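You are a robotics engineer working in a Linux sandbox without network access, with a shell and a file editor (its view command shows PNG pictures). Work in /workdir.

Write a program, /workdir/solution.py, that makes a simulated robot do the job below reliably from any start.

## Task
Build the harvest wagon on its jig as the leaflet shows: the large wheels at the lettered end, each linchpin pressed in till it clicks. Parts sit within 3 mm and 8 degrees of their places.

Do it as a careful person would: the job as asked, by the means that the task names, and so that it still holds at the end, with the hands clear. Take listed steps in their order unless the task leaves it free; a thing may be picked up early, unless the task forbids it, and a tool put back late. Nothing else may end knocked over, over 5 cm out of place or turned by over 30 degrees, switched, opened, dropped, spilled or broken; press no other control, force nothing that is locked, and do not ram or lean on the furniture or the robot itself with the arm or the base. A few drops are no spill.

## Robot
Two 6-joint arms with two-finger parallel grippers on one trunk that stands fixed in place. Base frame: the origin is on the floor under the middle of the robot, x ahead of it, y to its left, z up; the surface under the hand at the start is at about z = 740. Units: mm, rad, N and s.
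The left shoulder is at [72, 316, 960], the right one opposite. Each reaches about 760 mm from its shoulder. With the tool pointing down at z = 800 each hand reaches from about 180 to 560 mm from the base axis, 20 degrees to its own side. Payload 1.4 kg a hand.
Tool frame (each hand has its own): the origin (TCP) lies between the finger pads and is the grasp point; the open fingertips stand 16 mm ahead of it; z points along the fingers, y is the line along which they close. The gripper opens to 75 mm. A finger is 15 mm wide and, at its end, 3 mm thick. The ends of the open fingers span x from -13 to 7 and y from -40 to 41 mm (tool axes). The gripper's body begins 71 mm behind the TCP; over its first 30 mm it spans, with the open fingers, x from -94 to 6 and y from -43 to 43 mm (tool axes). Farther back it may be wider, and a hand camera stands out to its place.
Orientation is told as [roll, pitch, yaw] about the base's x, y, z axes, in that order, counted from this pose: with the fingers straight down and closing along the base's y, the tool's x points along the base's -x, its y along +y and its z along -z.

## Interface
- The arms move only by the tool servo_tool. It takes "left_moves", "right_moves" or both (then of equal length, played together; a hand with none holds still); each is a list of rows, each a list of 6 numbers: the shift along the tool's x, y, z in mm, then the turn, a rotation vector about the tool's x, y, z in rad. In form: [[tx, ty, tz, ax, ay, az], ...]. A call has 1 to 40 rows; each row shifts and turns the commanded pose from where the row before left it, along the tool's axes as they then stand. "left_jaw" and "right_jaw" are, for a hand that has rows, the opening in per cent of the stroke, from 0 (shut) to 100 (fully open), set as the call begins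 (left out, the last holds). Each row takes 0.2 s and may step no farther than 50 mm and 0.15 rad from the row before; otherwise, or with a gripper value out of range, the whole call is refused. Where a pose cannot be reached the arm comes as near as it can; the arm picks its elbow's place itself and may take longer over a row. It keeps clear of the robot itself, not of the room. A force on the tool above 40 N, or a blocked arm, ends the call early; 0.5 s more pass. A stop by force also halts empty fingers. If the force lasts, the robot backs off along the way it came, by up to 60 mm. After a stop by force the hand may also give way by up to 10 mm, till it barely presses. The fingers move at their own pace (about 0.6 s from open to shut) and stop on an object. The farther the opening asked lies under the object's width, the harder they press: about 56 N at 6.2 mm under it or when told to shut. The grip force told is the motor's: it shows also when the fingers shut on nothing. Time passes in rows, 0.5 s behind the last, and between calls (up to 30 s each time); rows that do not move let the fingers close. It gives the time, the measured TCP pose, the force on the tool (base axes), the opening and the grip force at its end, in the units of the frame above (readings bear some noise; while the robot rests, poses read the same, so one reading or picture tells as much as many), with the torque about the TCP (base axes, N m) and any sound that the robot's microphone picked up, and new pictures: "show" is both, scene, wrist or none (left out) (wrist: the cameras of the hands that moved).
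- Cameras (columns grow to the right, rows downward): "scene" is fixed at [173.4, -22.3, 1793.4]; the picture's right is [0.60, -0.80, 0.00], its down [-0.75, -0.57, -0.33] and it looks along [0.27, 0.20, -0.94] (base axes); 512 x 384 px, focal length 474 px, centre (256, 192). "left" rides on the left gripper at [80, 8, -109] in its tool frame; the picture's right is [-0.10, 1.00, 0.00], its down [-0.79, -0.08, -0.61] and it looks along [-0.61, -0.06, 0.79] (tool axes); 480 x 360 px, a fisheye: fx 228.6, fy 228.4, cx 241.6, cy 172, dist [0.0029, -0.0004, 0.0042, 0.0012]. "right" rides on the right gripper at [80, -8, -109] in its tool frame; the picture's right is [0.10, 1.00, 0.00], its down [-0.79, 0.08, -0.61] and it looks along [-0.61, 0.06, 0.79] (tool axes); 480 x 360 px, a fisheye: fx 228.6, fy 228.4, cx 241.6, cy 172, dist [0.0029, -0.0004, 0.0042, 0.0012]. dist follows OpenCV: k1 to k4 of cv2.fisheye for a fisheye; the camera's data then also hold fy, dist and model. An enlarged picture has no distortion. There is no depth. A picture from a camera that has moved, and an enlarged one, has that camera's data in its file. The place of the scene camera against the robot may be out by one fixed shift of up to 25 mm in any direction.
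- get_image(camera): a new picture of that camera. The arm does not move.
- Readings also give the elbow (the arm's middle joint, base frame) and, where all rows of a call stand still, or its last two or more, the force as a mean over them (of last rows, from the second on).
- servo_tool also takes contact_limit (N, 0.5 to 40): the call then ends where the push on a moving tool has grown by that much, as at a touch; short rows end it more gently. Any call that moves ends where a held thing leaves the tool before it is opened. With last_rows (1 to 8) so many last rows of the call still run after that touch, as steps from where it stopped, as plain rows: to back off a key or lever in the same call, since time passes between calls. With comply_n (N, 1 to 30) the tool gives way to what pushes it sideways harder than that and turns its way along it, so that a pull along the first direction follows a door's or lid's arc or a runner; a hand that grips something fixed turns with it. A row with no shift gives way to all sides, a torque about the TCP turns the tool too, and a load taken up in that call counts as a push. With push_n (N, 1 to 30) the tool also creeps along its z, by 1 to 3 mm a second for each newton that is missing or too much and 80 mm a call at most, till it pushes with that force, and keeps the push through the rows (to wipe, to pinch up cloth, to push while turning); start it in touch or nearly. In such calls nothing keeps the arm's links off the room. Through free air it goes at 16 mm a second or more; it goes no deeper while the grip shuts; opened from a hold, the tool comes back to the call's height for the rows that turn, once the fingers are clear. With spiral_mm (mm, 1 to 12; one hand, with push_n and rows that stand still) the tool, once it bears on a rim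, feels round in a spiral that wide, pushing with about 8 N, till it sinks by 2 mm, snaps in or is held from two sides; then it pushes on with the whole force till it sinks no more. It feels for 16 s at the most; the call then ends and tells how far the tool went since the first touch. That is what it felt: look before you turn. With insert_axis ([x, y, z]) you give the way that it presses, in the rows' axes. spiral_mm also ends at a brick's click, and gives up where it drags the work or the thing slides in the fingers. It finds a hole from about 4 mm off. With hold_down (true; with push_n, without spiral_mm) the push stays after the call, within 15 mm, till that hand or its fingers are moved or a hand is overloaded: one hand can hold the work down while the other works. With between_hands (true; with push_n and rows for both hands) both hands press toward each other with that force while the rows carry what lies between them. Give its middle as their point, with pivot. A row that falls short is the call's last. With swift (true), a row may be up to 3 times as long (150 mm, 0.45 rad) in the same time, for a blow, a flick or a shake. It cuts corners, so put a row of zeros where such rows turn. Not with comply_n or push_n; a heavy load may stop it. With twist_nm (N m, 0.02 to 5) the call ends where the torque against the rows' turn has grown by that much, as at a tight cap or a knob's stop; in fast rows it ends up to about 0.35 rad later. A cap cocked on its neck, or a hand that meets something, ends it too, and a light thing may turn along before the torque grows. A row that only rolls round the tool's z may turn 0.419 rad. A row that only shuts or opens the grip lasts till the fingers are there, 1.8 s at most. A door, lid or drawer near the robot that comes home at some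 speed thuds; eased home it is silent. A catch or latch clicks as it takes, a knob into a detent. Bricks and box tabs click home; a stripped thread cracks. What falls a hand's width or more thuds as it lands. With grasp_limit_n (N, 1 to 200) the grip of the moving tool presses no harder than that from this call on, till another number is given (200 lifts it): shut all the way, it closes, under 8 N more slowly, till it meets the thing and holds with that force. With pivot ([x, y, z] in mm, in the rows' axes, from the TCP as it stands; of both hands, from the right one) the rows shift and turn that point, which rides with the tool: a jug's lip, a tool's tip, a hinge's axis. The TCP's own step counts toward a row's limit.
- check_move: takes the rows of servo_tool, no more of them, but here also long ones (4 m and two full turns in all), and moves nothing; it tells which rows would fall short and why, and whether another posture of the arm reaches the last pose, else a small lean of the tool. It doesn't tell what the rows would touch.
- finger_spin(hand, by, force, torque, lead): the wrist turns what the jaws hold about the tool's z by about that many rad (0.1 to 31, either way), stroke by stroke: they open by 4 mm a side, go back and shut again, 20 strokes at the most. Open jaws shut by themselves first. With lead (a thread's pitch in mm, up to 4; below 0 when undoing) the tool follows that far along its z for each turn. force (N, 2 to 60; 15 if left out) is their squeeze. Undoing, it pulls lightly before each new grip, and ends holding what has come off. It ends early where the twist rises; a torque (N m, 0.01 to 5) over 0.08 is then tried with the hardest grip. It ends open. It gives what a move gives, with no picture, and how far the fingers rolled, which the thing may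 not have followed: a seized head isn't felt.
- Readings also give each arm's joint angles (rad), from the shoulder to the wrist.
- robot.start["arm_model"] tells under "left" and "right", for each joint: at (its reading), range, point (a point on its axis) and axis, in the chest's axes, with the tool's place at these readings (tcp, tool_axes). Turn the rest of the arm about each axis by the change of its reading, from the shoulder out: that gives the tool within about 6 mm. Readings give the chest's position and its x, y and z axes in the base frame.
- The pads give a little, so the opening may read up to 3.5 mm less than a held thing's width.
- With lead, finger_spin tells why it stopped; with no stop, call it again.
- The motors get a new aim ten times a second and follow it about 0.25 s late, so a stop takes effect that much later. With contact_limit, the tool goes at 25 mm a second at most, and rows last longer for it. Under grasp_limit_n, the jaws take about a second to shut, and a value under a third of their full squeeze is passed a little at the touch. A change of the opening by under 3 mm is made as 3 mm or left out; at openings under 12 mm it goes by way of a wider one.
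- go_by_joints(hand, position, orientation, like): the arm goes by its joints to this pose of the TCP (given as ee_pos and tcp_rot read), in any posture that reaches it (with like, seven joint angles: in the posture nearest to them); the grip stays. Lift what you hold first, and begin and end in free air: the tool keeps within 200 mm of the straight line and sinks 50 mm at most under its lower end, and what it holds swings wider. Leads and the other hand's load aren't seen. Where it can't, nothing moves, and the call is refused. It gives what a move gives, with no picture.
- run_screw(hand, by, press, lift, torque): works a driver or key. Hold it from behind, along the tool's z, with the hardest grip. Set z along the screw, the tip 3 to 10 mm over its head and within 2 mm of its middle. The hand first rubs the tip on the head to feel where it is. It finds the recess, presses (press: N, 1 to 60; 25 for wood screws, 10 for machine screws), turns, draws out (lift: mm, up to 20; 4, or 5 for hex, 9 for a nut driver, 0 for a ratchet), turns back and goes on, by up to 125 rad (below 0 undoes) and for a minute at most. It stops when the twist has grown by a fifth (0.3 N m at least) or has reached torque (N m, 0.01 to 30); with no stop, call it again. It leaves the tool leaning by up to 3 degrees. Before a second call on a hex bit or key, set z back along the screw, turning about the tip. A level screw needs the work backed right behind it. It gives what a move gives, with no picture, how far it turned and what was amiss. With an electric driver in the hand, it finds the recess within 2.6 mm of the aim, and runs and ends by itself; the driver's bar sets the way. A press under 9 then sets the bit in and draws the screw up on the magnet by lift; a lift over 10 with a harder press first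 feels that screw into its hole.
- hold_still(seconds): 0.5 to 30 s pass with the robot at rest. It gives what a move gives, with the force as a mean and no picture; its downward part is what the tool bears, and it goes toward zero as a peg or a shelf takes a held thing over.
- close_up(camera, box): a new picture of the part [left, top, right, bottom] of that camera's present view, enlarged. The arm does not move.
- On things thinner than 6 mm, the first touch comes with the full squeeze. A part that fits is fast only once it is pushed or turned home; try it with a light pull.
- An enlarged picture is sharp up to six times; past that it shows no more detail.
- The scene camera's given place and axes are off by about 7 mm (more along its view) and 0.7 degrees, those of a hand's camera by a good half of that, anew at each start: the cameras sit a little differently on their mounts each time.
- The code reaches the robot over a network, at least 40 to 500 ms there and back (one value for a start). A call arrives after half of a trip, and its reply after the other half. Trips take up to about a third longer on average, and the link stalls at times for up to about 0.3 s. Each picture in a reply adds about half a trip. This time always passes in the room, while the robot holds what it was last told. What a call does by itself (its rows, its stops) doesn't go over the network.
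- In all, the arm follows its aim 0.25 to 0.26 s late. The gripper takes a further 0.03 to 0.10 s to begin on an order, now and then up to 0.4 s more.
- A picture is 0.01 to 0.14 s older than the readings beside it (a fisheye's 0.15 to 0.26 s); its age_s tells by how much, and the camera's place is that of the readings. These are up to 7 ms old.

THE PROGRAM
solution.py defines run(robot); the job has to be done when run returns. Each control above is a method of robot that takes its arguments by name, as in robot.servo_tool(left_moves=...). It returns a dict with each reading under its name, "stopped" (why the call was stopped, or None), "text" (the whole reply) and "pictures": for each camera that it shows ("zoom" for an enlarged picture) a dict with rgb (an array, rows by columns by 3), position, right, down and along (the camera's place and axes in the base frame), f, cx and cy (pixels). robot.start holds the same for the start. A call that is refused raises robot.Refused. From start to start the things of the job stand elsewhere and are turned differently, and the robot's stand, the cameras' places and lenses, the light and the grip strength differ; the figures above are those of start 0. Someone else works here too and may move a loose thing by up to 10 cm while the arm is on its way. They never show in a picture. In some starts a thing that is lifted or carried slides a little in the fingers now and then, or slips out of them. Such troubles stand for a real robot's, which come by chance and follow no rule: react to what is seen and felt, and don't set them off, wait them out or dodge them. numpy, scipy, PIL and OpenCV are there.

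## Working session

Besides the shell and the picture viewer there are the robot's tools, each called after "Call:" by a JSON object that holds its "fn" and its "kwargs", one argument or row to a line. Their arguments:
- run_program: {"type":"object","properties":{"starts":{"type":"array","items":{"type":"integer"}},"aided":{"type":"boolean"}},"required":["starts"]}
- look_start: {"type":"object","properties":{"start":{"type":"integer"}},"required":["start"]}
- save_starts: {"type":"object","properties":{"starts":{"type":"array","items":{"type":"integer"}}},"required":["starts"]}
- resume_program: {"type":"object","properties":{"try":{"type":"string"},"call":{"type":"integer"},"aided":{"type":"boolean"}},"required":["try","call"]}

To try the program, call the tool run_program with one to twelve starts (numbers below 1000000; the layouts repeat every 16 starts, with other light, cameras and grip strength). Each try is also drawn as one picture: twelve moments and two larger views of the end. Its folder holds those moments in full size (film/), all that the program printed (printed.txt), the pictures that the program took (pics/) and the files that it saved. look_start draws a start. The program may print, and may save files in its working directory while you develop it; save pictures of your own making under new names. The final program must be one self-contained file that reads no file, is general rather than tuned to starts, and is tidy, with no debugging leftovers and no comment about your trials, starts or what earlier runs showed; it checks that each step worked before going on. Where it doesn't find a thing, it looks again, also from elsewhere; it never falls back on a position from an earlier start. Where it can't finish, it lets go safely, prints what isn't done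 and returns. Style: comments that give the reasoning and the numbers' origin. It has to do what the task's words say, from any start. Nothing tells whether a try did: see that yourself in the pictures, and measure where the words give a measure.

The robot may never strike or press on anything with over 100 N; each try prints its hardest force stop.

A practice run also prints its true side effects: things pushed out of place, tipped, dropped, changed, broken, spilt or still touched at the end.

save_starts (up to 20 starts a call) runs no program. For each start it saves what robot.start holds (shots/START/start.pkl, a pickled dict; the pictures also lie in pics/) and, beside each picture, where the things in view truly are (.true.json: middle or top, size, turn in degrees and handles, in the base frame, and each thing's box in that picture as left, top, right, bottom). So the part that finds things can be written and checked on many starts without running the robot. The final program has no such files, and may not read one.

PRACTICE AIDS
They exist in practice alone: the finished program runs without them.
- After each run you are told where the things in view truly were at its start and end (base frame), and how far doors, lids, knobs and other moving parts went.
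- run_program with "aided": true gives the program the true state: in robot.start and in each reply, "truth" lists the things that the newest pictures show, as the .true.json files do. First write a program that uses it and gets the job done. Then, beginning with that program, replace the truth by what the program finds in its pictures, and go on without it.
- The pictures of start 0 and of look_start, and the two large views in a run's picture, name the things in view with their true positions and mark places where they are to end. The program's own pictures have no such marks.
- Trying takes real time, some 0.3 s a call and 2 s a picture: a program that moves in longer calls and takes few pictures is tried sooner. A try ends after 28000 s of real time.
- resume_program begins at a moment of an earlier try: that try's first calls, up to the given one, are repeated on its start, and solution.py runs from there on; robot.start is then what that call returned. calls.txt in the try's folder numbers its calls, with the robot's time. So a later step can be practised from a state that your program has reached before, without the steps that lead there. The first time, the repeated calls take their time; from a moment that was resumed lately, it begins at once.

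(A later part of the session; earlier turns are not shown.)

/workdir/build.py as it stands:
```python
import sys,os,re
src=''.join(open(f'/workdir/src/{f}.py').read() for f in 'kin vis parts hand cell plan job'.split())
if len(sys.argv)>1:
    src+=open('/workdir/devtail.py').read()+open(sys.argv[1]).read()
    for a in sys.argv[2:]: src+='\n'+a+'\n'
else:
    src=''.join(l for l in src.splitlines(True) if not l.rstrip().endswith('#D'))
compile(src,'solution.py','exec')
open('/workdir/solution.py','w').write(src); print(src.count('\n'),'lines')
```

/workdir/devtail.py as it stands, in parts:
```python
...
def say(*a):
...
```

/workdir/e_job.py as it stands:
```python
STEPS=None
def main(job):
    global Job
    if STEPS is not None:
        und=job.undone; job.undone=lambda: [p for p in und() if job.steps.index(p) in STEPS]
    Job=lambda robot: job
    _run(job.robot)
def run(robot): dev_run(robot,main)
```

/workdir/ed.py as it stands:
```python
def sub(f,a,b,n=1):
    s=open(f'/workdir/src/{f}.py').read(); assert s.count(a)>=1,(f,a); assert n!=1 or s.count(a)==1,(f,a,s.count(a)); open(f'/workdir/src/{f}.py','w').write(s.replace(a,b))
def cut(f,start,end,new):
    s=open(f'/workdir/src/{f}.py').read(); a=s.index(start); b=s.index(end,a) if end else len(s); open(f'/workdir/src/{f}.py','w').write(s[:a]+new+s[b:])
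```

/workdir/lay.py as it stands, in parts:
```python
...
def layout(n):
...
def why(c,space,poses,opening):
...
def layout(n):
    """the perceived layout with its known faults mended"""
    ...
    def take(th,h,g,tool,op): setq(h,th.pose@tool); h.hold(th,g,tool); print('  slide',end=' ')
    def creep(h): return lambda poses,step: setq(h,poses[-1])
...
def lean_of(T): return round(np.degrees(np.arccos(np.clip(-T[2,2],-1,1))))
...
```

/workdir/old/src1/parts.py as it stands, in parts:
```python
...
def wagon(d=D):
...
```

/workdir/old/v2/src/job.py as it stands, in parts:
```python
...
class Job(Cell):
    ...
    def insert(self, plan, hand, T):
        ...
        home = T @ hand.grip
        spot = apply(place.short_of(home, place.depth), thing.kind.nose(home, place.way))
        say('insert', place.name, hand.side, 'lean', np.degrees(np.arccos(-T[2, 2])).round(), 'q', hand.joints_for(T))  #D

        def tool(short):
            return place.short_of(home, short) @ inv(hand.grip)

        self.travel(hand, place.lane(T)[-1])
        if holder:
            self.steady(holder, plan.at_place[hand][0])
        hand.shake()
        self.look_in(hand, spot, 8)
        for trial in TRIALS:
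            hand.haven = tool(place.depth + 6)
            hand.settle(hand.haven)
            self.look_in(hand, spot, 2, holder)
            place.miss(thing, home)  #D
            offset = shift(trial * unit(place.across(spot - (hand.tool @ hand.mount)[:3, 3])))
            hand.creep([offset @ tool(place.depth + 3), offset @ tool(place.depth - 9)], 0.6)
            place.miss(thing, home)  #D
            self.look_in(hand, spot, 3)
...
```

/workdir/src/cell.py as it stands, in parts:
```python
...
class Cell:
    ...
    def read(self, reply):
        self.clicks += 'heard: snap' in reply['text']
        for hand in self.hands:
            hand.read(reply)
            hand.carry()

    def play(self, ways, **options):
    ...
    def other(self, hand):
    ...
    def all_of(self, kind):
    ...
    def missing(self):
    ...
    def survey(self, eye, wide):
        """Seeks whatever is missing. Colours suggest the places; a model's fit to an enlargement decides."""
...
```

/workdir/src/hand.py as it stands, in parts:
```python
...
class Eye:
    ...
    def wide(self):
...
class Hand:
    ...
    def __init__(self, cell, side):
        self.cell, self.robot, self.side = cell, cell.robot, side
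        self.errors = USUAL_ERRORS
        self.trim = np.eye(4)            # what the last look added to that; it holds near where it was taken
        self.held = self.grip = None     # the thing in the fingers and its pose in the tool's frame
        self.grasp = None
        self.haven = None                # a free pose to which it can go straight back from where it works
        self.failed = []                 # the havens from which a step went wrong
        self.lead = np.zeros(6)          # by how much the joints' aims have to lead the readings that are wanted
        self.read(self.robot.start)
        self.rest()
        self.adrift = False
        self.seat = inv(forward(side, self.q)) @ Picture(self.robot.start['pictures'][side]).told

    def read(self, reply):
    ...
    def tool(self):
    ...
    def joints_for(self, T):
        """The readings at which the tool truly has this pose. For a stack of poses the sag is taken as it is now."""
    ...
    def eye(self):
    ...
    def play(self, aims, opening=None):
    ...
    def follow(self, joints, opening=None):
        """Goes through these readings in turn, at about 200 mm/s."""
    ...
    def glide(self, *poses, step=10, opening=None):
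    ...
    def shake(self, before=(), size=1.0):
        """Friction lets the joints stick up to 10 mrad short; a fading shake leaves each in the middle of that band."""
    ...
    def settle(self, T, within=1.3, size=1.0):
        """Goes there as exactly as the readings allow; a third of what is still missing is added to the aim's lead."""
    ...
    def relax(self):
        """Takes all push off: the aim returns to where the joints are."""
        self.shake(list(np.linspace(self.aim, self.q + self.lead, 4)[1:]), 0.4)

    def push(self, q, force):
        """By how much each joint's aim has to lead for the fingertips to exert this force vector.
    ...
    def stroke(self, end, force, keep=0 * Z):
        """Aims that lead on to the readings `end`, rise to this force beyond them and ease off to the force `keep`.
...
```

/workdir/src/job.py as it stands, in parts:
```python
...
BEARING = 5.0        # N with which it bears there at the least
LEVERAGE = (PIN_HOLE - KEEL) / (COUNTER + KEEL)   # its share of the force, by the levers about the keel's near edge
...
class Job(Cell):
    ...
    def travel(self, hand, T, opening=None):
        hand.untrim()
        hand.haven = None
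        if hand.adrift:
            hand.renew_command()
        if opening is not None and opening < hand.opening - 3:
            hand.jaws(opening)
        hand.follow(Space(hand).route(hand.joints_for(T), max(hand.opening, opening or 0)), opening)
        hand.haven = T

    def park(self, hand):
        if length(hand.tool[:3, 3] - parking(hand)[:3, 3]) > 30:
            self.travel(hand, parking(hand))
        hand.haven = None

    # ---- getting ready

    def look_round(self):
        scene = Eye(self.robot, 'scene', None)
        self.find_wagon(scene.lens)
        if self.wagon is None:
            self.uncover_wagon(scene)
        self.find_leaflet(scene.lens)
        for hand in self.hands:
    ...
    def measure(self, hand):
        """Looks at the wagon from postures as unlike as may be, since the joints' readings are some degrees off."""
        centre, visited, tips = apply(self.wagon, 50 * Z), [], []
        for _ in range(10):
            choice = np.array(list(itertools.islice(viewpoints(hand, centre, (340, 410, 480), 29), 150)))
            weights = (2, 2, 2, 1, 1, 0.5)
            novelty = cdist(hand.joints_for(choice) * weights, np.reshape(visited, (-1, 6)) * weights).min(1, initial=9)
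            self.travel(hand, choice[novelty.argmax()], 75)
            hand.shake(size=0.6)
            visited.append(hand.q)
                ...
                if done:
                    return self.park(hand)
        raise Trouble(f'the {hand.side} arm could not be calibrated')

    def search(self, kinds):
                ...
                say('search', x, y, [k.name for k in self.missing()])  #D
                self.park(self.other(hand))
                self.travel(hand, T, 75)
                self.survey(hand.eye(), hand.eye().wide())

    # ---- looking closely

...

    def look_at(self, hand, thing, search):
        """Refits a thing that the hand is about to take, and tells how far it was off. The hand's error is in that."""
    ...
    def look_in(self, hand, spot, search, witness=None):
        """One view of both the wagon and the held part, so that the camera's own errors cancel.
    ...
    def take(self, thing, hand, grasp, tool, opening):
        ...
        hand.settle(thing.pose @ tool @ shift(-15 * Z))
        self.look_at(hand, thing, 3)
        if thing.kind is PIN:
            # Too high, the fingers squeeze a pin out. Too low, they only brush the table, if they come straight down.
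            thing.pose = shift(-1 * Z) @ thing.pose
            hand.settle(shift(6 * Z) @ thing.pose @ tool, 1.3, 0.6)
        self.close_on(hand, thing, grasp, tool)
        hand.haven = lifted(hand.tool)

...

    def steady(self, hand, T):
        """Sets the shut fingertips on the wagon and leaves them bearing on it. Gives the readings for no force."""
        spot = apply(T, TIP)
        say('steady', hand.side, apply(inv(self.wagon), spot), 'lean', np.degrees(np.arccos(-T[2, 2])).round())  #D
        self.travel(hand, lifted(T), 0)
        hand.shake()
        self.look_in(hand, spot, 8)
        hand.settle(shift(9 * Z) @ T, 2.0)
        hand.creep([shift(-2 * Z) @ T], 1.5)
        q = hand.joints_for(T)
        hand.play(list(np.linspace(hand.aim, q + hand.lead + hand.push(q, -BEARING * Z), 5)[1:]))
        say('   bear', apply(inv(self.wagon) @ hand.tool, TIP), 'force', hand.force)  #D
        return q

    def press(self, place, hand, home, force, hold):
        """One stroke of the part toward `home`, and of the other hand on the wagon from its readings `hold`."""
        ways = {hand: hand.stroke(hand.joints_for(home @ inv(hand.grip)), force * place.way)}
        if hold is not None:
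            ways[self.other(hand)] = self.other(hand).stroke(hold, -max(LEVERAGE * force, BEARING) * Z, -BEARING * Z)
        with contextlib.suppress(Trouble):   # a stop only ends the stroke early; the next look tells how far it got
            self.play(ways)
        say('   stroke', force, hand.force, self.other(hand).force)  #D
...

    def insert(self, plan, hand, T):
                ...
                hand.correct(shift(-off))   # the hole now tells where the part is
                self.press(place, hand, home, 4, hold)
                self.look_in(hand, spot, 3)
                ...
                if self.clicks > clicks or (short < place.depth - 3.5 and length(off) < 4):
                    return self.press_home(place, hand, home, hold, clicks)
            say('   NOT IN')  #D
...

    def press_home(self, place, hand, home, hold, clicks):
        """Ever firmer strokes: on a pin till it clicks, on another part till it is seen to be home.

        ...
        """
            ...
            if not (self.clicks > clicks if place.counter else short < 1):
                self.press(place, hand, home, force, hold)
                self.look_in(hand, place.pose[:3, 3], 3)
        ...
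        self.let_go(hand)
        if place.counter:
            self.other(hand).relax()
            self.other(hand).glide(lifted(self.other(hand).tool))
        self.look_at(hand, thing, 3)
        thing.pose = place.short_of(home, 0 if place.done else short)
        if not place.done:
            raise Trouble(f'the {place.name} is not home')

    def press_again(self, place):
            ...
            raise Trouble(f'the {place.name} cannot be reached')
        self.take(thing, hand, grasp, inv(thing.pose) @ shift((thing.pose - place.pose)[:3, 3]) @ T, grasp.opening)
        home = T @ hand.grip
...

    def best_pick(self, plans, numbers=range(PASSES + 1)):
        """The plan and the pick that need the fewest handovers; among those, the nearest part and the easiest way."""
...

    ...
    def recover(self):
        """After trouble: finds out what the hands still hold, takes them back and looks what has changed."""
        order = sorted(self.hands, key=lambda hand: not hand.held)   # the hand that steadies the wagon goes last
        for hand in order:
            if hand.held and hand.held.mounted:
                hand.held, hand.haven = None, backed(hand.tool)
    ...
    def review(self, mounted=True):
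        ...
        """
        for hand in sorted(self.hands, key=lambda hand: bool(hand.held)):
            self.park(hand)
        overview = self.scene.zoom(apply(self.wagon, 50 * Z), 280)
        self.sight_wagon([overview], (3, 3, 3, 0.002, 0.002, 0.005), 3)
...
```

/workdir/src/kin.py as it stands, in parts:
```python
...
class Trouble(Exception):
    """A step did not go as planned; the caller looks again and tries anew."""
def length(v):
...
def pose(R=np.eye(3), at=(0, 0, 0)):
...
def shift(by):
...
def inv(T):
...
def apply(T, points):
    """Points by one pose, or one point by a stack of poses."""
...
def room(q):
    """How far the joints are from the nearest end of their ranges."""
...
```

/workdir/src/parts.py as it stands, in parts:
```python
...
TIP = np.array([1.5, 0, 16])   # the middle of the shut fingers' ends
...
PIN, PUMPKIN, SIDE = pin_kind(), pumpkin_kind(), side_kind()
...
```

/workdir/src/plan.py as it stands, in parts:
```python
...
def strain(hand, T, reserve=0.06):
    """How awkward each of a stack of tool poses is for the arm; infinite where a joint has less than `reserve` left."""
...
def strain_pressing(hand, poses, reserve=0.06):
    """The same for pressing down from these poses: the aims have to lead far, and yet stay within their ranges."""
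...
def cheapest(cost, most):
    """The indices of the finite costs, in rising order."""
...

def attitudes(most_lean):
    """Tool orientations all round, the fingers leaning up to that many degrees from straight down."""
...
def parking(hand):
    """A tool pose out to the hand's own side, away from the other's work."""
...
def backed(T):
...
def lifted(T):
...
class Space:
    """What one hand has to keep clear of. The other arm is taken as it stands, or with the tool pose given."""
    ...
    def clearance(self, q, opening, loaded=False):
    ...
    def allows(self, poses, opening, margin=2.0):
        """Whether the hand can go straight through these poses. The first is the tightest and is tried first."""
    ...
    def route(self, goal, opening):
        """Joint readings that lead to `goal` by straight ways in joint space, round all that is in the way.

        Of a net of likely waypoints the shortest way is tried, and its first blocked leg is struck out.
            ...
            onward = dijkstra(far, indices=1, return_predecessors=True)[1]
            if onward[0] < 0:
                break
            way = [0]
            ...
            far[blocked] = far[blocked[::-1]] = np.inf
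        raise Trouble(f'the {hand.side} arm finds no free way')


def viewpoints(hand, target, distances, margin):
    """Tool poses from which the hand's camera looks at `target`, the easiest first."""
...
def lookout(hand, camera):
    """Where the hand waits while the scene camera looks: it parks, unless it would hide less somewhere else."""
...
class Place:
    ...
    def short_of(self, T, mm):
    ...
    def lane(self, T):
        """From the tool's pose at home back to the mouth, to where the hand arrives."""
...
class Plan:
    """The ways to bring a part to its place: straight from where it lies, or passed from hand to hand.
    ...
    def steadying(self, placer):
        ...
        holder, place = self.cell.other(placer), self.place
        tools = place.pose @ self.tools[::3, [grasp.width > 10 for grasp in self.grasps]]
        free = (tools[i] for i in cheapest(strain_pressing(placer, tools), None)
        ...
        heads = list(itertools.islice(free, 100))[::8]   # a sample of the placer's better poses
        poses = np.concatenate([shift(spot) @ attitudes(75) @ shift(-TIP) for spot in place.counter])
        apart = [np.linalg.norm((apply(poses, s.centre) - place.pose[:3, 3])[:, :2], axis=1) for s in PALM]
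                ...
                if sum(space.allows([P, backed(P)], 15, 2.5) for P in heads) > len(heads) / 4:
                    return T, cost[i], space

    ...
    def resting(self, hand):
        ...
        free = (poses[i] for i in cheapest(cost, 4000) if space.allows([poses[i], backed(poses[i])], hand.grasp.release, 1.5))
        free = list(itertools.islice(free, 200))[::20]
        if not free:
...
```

```bash
cd /workdir && mkdir -p old/v5 && cp -r src old/v5/ && cat > p1.py <<'EOF'
from ed import *
sub('hand','''        self.failed = []   ''','''        self.bearing = None              # while it holds the wagon down: its readings for no force
        self.failed = []   ''')
sub('hand','''        self.shake(list(np.linspace(self.aim, self.q + self.lead, 4)[1:]), 0.4)
''','''        self.bearing = None
        self.shake(list(np.linspace(self.aim, self.q + self.lead, 4)[1:]), 0.4)
''')
cut('job','''        hand.follow(Space(hand).route(''','''    # ---- getting ready''','''        way = Space(hand).route(hand.joints_for(T), max(hand.opening, opening or 0))
        if not way:
            hand.failed.append(T)
            raise Trouble(f'the {hand.side} arm finds no free way')
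        hand.follow(way, opening)
        hand.haven = T

    def park(self, hand, T=None):
        """Takes a hand out of the other's way, unless it holds the wagon down for it."""
        if hand.bearing is None:
            T = parking(hand) if T is None else T
            if length(hand.tool[:3, 3] - T[:3, 3]) > 30:
                self.travel(hand, T)
            hand.haven = None

    def stand_clear(self, scene):
        """Takes both hands out of the scene camera's view, as far as may be."""
        for hand in sorted(self.hands, key=lambda hand: bool(hand.held)):
            self.park(hand, None if hand.held else lookout(hand, scene.lens.camera))

''')
sub('plan','''        raise Trouble(f'the {hand.side} arm finds no free way')
''','')
sub('plan','''round all that is in the way.
''','''round all that is in the way; or None.
''')
sub('plan','''            if onward[0] < 0:
                break''','''            if onward[0] < 0:
                return None''')
sub('job','''        for hand in self.hands:
            self.park(hand)
        picture = scene.wide()   # now that no arm is in its way
''','''        self.stand_clear(scene)
        picture = scene.wide()
''')
sub('job','''        centre, visited, tips = apply(self.wagon, 50 * Z), [], []
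''','''        centre, visited, tips = apply(self.wagon, 50 * Z), [], []
        self.park(self.other(hand))
''')
sub('job','''                    return self.park(hand)
''','''                    return
''')
cut('job','''        for hand in self.hands:
            self.park(hand)
        self.survey(self.scene, self.scene.wide())''','''    # ---- looking closely''','''        self.stand_clear(self.scene)
        self.survey(self.scene, self.scene.wide())
        for x, y in itertools.product((-150, 0, 150), (140, -140, 280, -320)):
            if not set(kinds) & set(self.missing()):
                return
            spot = apply(self.wagon, (x, y, 0))
            hand = self.hands[int(spot[1] < 0)]
            self.park(self.other(hand))
            for T in itertools.islice(viewpoints(hand, spot, (260, 320), 29), 1):
                say('search', x, y, [k.name for k in self.missing()])  #D
                self.travel(hand, T, 75)
                self.survey(hand.eye(), hand.eye().wide())

''')
sub('job','''        for hand in sorted(self.hands, key=lambda hand: bool(hand.held)):
            self.park(hand)
        overview''','''        self.stand_clear(self.scene)
        overview''')
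cut('job','''    def steady(self''','''        with contextlib.suppress(Trouble):   # a stop only''','''    def steady(self, hand, T):
        """Sets the shut fingertips on the wagon and leaves them bearing on it. This hand comes first and goes last."""
        spot = apply(T, TIP)
        say('steady', hand.side, apply(inv(self.wagon), spot), 'lean', np.degrees(np.arccos(-T[2, 2])).round())  #D
        self.park(self.other(hand))
        self.travel(hand, lifted(T), 0)
        hand.shake()
        self.look_in(hand, spot, 8)
        hand.settle(shift(9 * Z) @ T, 2.0)
        hand.creep([shift(-2 * Z) @ T], 1.5)
        hand.bearing = q = hand.joints_for(T)
        hand.play(list(np.linspace(hand.aim, q + hand.lead + hand.push(q, -BEARING * Z), 5)[1:]))
        say('   bear', apply(inv(self.wagon) @ hand.tool, TIP), 'force', hand.force)  #D

    def press(self, place, hand, home, force):
        """One stroke of the part toward `home`, and of the other hand on the wagon if it bears there."""
        holder = self.other(hand)
        ways = {hand: hand.stroke(hand.joints_for(home @ inv(hand.grip)), force * place.way)}
        if holder.bearing is not None:
            ways[holder] = holder.stroke(holder.bearing, -max(LEVERAGE * force, BEARING) * Z, -BEARING * Z)
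''')
sub('job','''        self.park(self.other(hand))
        self.travel(hand, place.lane(T)[-1])
        hold = holder and self.steady(holder, plan.at_place[hand][0])
''','''        if holder:
            self.steady(holder, plan.at_place[hand][0])
        self.park(self.other(hand))
        self.travel(hand, place.lane(T)[-1])
''')
sub('job','self.press(place, hand, home, 4, hold)','self.press(place, hand, home, 4)')
sub('job','self.press_home(place, hand, home, hold, clicks)','self.press_home(place, hand, home, clicks)')
sub('job','def press_home(self, place, hand, home, hold, clicks)','def press_home(self, place, hand, home, clicks)')
sub('job','self.press(place, hand, home, force, hold)','self.press(place, hand, home, force)')
sub('job','''        if place.counter:
            self.other(hand).relax()
            self.other(hand).glide(lifted(self.other(hand).tool))
        self.look_at(hand, thing, 3)
        thing.pose = place.short_of(home, 0 if place.done else short)
''','''        self.look_at(hand, thing, 3)
        thing.pose = place.short_of(home, 0 if place.done else short)
        if place.counter:
            self.park(hand)
            self.other(hand).relax()
            self.other(hand).glide(lifted(self.other(hand).tool))
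''')
cut('job','''        self.take(thing, hand, grasp, inv(thing.pose) @ shift((thing.pose''','''    def best_pick''','''        if place.counter:
            self.steady(self.other(hand), plan.at_place[hand][0])
        self.take(thing, hand, grasp, inv(thing.pose) @ shift((thing.pose - place.pose)[:3, 3]) @ T, grasp.opening)
        self.look_in(hand, place.pose[:3, 3], 3)
        self.press_home(place, hand, T @ hand.grip, self.clicks)

''')
sub('job','''        order = sorted(self.hands, key=lambda hand: not hand.held)   # the hand that steadies the wagon goes last
        for hand in order:
''','''        for hand in sorted(self.hands, key=lambda hand: hand.bearing is not None):
            if hand.bearing is not None:
                with contextlib.suppress(Trouble):
                    self.park(self.other(hand))
''')
sub('plan','''                    return T, cost[i], space''','''                    return T, cost[i] + (berth < 22), space''')
EOF
python3 p1.py && python3 build.py e_job.py && cat > t43.py <<'EOF'
from lay import *
c=layout(14)
st=c.steps
for pl in st[:7]:
    th=min([t for t in c.all_of(pl.kind) if not t.mounted],key=lambda t:length(t.centre-pl.pose[:3,3]))
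    th.pose=pl.pose; th.mounted=True; pl.thing=th; pl.done=True
place=st[7]
th=[t for t in c.all_of(PIN) if not t.mounted][0]
P=Plan(c,th,place)
import collections
for placer in c.hands:
    holder=c.other(placer)
    tools = place.pose @ P.tools[::3, [grasp.width > 10 for grasp in P.grasps]]
    cs=strain_pressing(placer, tools)
    print(placer.side,'reach',np.isfinite(strain(placer,tools)).sum(),'press',np.isfinite(cs).sum())
    print(collections.Counter((why(c,P.spaces[placer],place.lane(tools[i]),15),lean_of(tools[i])) for i in cheapest(cs,None)).most_common(20))
    for spot in place.counter:
        poses = shift(spot) @ attitudes(75) @ shift(-TIP)
        ch=strain_pressing(holder,poses)
        print('  holder',apply(inv(c.wagon),spot),np.isfinite(strain(holder,poses)).sum(),np.isfinite(ch).sum(),collections.Counter((why(c,P.spaces[holder],[shift(12*Z)@poses[i],lifted(poses[i])],0),lean_of(poses[i])) for i in cheapest(ch,None)).most_common(8))
EOF
OMP_NUM_THREADS=1 python3 t43.py
```

```text
2197 lines
left reach 38 press 38
[(('finger-small wheel[0]@0', 45), 4), (('finger-small wheel[0]@0', 60), 4), (('palm-large wheel[0]@0', 60), 4), (('finger-small wheel[3]@0', 45), 2), (('palm-large wheel[0]@0', 48), 2), (('finger-small wheel[0]@0', 48), 2), (('finger-small wheel[0]@0', 52), 2), (('palm-large wheel[0]@0', 52), 2), (('finger-small wheel[0]@0', 56), 2), (('palm-large wheel[0]@0', 56), 2), (('finger-small wheel[3]@0', 60), 2), (('finger-small wheel[0]@0', 64), 2), (('palm-large wheel[0]@0', 64), 2), (('palm-large wheel[1]@0', 45), 1), (('palm-large wheel[0]@0', 45), 1), (('finger-small wheel[3]@0', 48), 1), (('finger-small wheel[3]@0', 52), 1), (('finger-small wheel[3]@0', 56), 1), (('finger-small wheel[3]@0', 64), 1)]
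  holder [-62.  30.  68.] 152 152 [((None, 75), 30), ((None, 54), 24), ((None, 62), 22), ((None, 67), 22), ((None, 47), 12), ((None, 64), 12), ((None, 42), 8), ((None, 60), 7)]
  holder [-46.5  30.   68. ] 138 138 [((None, 54), 24), ((None, 67), 22), ((None, 75), 22), ((None, 62), 21), ((None, 64), 12), ((None, 47), 9), ((None, 42), 5), ((None, 60), 5)]
  holder [-9.3 30.  68. ] 98 98 [((None, 67), 15), ((None, 54), 14), ((None, 64), 11), ((None, 62), 8), (('palm-wagon[0]@0', 75), 8), ((None, 75), 7), (('palm-large wheel[0]@0', 75), 7), (('palm-wagon[0]@0', 67), 4)]
  holder [ 9.3 30.  68. ] 81 81 [(('palm-large wheel[0]@0', 75), 11), ((None, 67), 10), ((None, 64), 9), (('finger-wagon[2]@0', 67), 9), (('palm-wagon[0]@0', 75), 8), ((None, 54), 7), ((None, 62), 6), (('finger-wagon[2]@0', 75), 6)]
right reach 14 press 14
[(('finger-small wheel[3]@0', 60), 4), (('finger-small wheel[3]@0', 64), 2), (('finger-small wheel[3]@0', 56), 1), ((None, 56), 1), (('palm-rack[0]@0', 64), 1), (('palm-large wheel[0]@0', 64), 1), ((None, 52), 1), (('finger-small wheel[3]@0', 52), 1), (('palm-stake side[0]@0', 60), 1), (('palm-rack[0]@0', 60), 1)]
  holder [-62.  30.  68.] 445 445 [((None, 34), 48), ((None, 54), 44), ((None, 47), 41), ((None, 67), 37), ((None, 75), 37), ((None, 62), 35), ((None, 15), 24), ((None, 21), 24)]
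  holder [-46.5  30.   68. ] 418 418 [((None, 34), 45), ((None, 54), 43), ((None, 47), 39), ((None, 67), 36), ((None, 75), 35), ((None, 62), 34), ((None, 21), 24), ((None, 42), 24)]
  holder [-9.3 30.  68. ] 370 370 [((None, 54), 39), ((None, 34), 38), ((None, 47), 36), ((None, 62), 34), ((None, 67), 32), ((None, 75), 28), ((None, 42), 24), ((None, 64), 20)]
  holder [ 9.3 30.  68. ] 344 344 [((None, 54), 36), ((None, 34), 34), ((None, 47), 34), ((None, 62), 30), ((None, 67), 30), ((None, 75), 24), ((None, 42), 21), ((None, 64), 18)]
```

```bash
cd /workdir && cat > t44.py <<'EOF'
exec(open('t43.py').read().split('import collections')[0])
import collections
placer=c.hands[1]; holder=c.hands[0]
for t in c.things: print(t.kind.name,t.mounted,(t.centre-c.wagon[:3,3]).round())
tools = place.pose @ P.tools
cs=strain_pressing(placer, tools,0.0625)
for i in cheapest(cs,None):
    g=P.grasps[i[1]]
    if g.width<10: continue
    T=tools[i]; q=placer.joints_for(T)
    print(i[0],g.point[2],lean_of(T),'az',np.degrees(np.arctan2(T[1,2],T[0,2])).round(),'cost',cs[i].round(2),'room',room(q).round(2),why(c,P.spaces[placer],place.lane(T),15),why(c,P.spaces[placer],[T,backed(T)],15),round(P.spaces[placer].clearance(q,15),1))
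EOF
OMP_NUM_THREADS=1 python3 t44.py
```

```text
pin block False [-161.    0.    8.]
linchpin True [62. 76. 36.]
linchpin False [-184. -108.    6.]
linchpin True [-62.  77.  42.]
linchpin True [-62. -76.  42.]
rack False [-83. 229.   8.]
rack False [  81. -209.    8.]
stake side False [-90. 258.  29.]
large wheel True [-62.  58.  36.]
stake side False [  70. -238.   30.]
large wheel True [-62. -57.  36.]
small wheel True [ 62. -58.  30.]
small wheel True [62. 57. 30.]
pumpkin False [-163. -195.   27.]
3 11.0 56 az 22.0 cost 3.64 room 0.36 finger-small wheel[3]@0 finger-small wheel[3]@0 0.8
6 11.0 56 az 45.0 cost 3.65 room 0.37 None None 2.1
4 11.0 56 az 30.0 cost 3.65 room 0.41 finger-small wheel[3]@0 finger-small wheel[3]@0 1.2
5 11.0 56 az 37.0 cost 3.65 room 0.41 finger-small wheel[3]@0 finger-small wheel[3]@0 1.5
7 11.0 56 az 52.0 cost 3.67 room 0.29 None None 2.9
2 11.0 56 az 15.0 cost 3.67 room 0.27 finger-small wheel[3]@0 finger-small wheel[3]@0 0.6
5 11.0 52 az 37.0 cost 3.68 room 0.2 finger-small wheel[3]@0 finger-small wheel[3]@0 1.8
4 11.0 52 az 30.0 cost 3.69 room 0.2 finger-small wheel[3]@0 finger-small wheel[3]@0 1.4
1 11.0 60 az 7.0 cost 3.72 room 0.3 finger-small wheel[3]@0 finger-small wheel[3]@0 0.2
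2 11.0 60 az 15.0 cost 3.72 room 0.43 finger-small wheel[3]@0 finger-small wheel[3]@0 0.5
2 7.5 60 az 15.0 cost 3.72 room 0.43 finger-small wheel[3]@0 finger-small wheel[3]@0 -2.4
1 7.5 60 az 7.0 cost 3.72 room 0.29 finger-small wheel[3]@0 finger-small wheel[3]@0 -2.7
8 11.0 60 az 60.0 cost 3.74 room 0.32 palm-stake side[0]@0 palm-stake side[0]@0 -5.4
8 7.5 60 az 60.0 cost 3.74 room 0.32 palm-rack[0]@0 palm-rack[0]@0 -4.9
7 11.0 60 az 52.0 cost 3.75 room 0.45 None None 2.6
7 7.5 60 az 52.0 cost 3.75 room 0.45 palm-rack[0]@0 palm-rack[0]@0 1.2
3 11.0 60 az 22.0 cost 3.77 room 0.51 finger-small wheel[3]@0 finger-small wheel[3]@0 0.7
3 7.5 60 az 22.0 cost 3.77 room 0.51 finger-small wheel[3]@0 finger-small wheel[3]@0 -2.0
6 11.0 60 az 45.0 cost 3.79 room 0.52 finger-small wheel[3]@0 finger-small wheel[3]@0 1.8
6 7.5 60 az 45.0 cost 3.79 room 0.52 finger-small wheel[3]@0 finger-small wheel[3]@0 0.2
1 11.0 64 az 7.0 cost 3.79 room 0.44 finger-small wheel[3]@0 finger-small wheel[3]@0 0.2
4 11.0 60 az 30.0 cost 3.8 room 0.55 finger-small wheel[3]@0 finger-small wheel[3]@0 0.9
4 7.5 60 az 30.0 cost 3.8 room 0.55 finger-small wheel[3]@0 finger-small wheel[3]@0 -1.4
5 11.0 60 az 37.0 cost 3.81 room 0.55 finger-small wheel[3]@0 finger-small wheel[3]@0 1.3
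5 7.5 60 az 37.0 cost 3.81 room 0.55 finger-small wheel[3]@0 finger-small wheel[3]@0 -0.6
8 11.0 64 az 60.0 cost 3.83 room 0.46 palm-rack[0]@0 palm-rack[0]@0 -4.8
9 11.0 64 az 67.0 cost 3.84 room 0.28 palm-rack[0]@0 palm-rack[0]@0 -4.8
0 11.0 64 az -0.0 cost 3.84 room 0.24 palm-large wheel[0]@0 palm-large wheel[0]@0 -5.4
6 11.0 52 az 45.0 cost 3.85 room 0.15 None None 2.4
2 11.0 64 az 15.0 cost 3.86 room 0.55 finger-small wheel[3]@0 finger-small wheel[3]@0 0.4
7 11.0 64 az 52.0 cost 3.9 room 0.57 palm-rack[0]@0 palm-rack[0]@0 -5.0
3 11.0 52 az 22.0 cost 3.92 room 0.13 finger-small wheel[3]@0 finger-small wheel[3]@0 1.0
3 11.0 64 az 22.0 cost 3.93 room 0.62 finger-small wheel[3]@0 finger-small wheel[3]@0 0.6
6 11.0 64 az 45.0 cost 3.96 room 0.63 finger-small wheel[3]@0 finger-small wheel[3]@0 1.6
4 11.0 64 az 30.0 cost 3.98 room 0.66 finger-small wheel[3]@0 finger-small wheel[3]@0 0.8
5 11.0 64 az 37.0 cost 3.99 room 0.66 finger-small wheel[3]@0 finger-small wheel[3]@0 1.2
8 11.0 56 az 60.0 cost 4.19 room 0.1 palm-stake side[1]@0 palm-stake side[1]@0 -3.7
9 11.0 60 az 67.0 cost 4.77 room 0.07 palm-stake side[0]@0 palm-stake side[0]@0 -6.3
9 7.5 60 az 67.0 cost 4.79 room 0.07 palm-rack[0]@0 palm-rack[0]@0 -6.2
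```

```bash
cd /workdir && cat > p1.py <<'EOF'
from ed import *
cut('plan','''        tools = place.pose @ self.tools[::3''','''        poses = np.concatenate([shift(spot) @ attitudes(75) @ shift(-TIP)''','''        tools = place.pose @ self.tools[:, [grasp.width > 10 for grasp in self.grasps]]
        free = (tools[i] for i in thinned(cheapest(strain_pressing(placer, tools), None), 300)
                if self.spaces[placer].allows(place.lane(tools[i]), 15, 2.5))
        heads = thinned(list(itertools.islice(free, 100)), 13)   # a sample of the placer's better poses
''')
sub('plan','''def attitudes(most_lean):''','''def thinned(items, most):
    return items[::1 + len(items) // most]


def attitudes(most_lean):''')
sub('plan','''free = list(itertools.islice(free, 200))[::20]''','''free = thinned(list(itertools.islice(free, 200)), 10)''')
EOF
python3 p1.py && python3 build.py e_job.py && time OMP_NUM_THREADS=1 python3 t41.py; cat t3.py t3.sh
```

```text
2201 lines
rehearse
drag rack [-56.57 -56.57   0.     0.     0.     0.  ]
  slide frw:L60w9>(62,76)=60r[41s]
pin block False [-161.    0.    8.] 0.0
linchpin True [62. 76. 36.] 5.0
linchpin False [-184. -108.    6.] 0.0
linchpin True [-62.  77.  42.] 3.76
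linchpin True [-62. -76.  42.] 3.93
rack False [-83. 229.   8.] 0.0
rack False [  25. -266.    8.] 1.6
stake side False [-90. 258.  29.] 0.0
large wheel True [-62.  58.  36.] 2.85
stake side False [  14. -295.   30.] 1.6
large wheel True [-62. -57.  36.] 2.89
small wheel True [ 62. -58.  30.] 3.28
small wheel True [62. 57. 30.] 3.55
pumpkin False [-163. -195.   27.] 0.0
feasible True {'left': (False, np.int64(0)), 'right': (True, np.int64(2))} [False, True, True, True]
gap 30.0
gap 30.0
drag rack [56.57 56.57  0.    0.    0.    0.  ]
  slide feasible True {'left': (False, np.int64(0)), 'right': (True, np.int64(2))} [False, True, True, True]
from lay import *
for n in map(int,sys.argv[1:]):
    t0=time.time(); print(n,rehearse(layout(n),eval(os.environ.get('ONLY','None'))),round(time.time()-t0),flush=True)
(python3 t3.py 0 1 2 3 4 5 6 7 > v/o1.txt 2>&1 &  python3 t3.py 8 9 10 11 12 13 14 15 > v/o2.txt 2>&1; wait); cat v/o1.txt v/o2.txt
real	0m52.635s
user	0m52.434s
sys	0m0.071s
```

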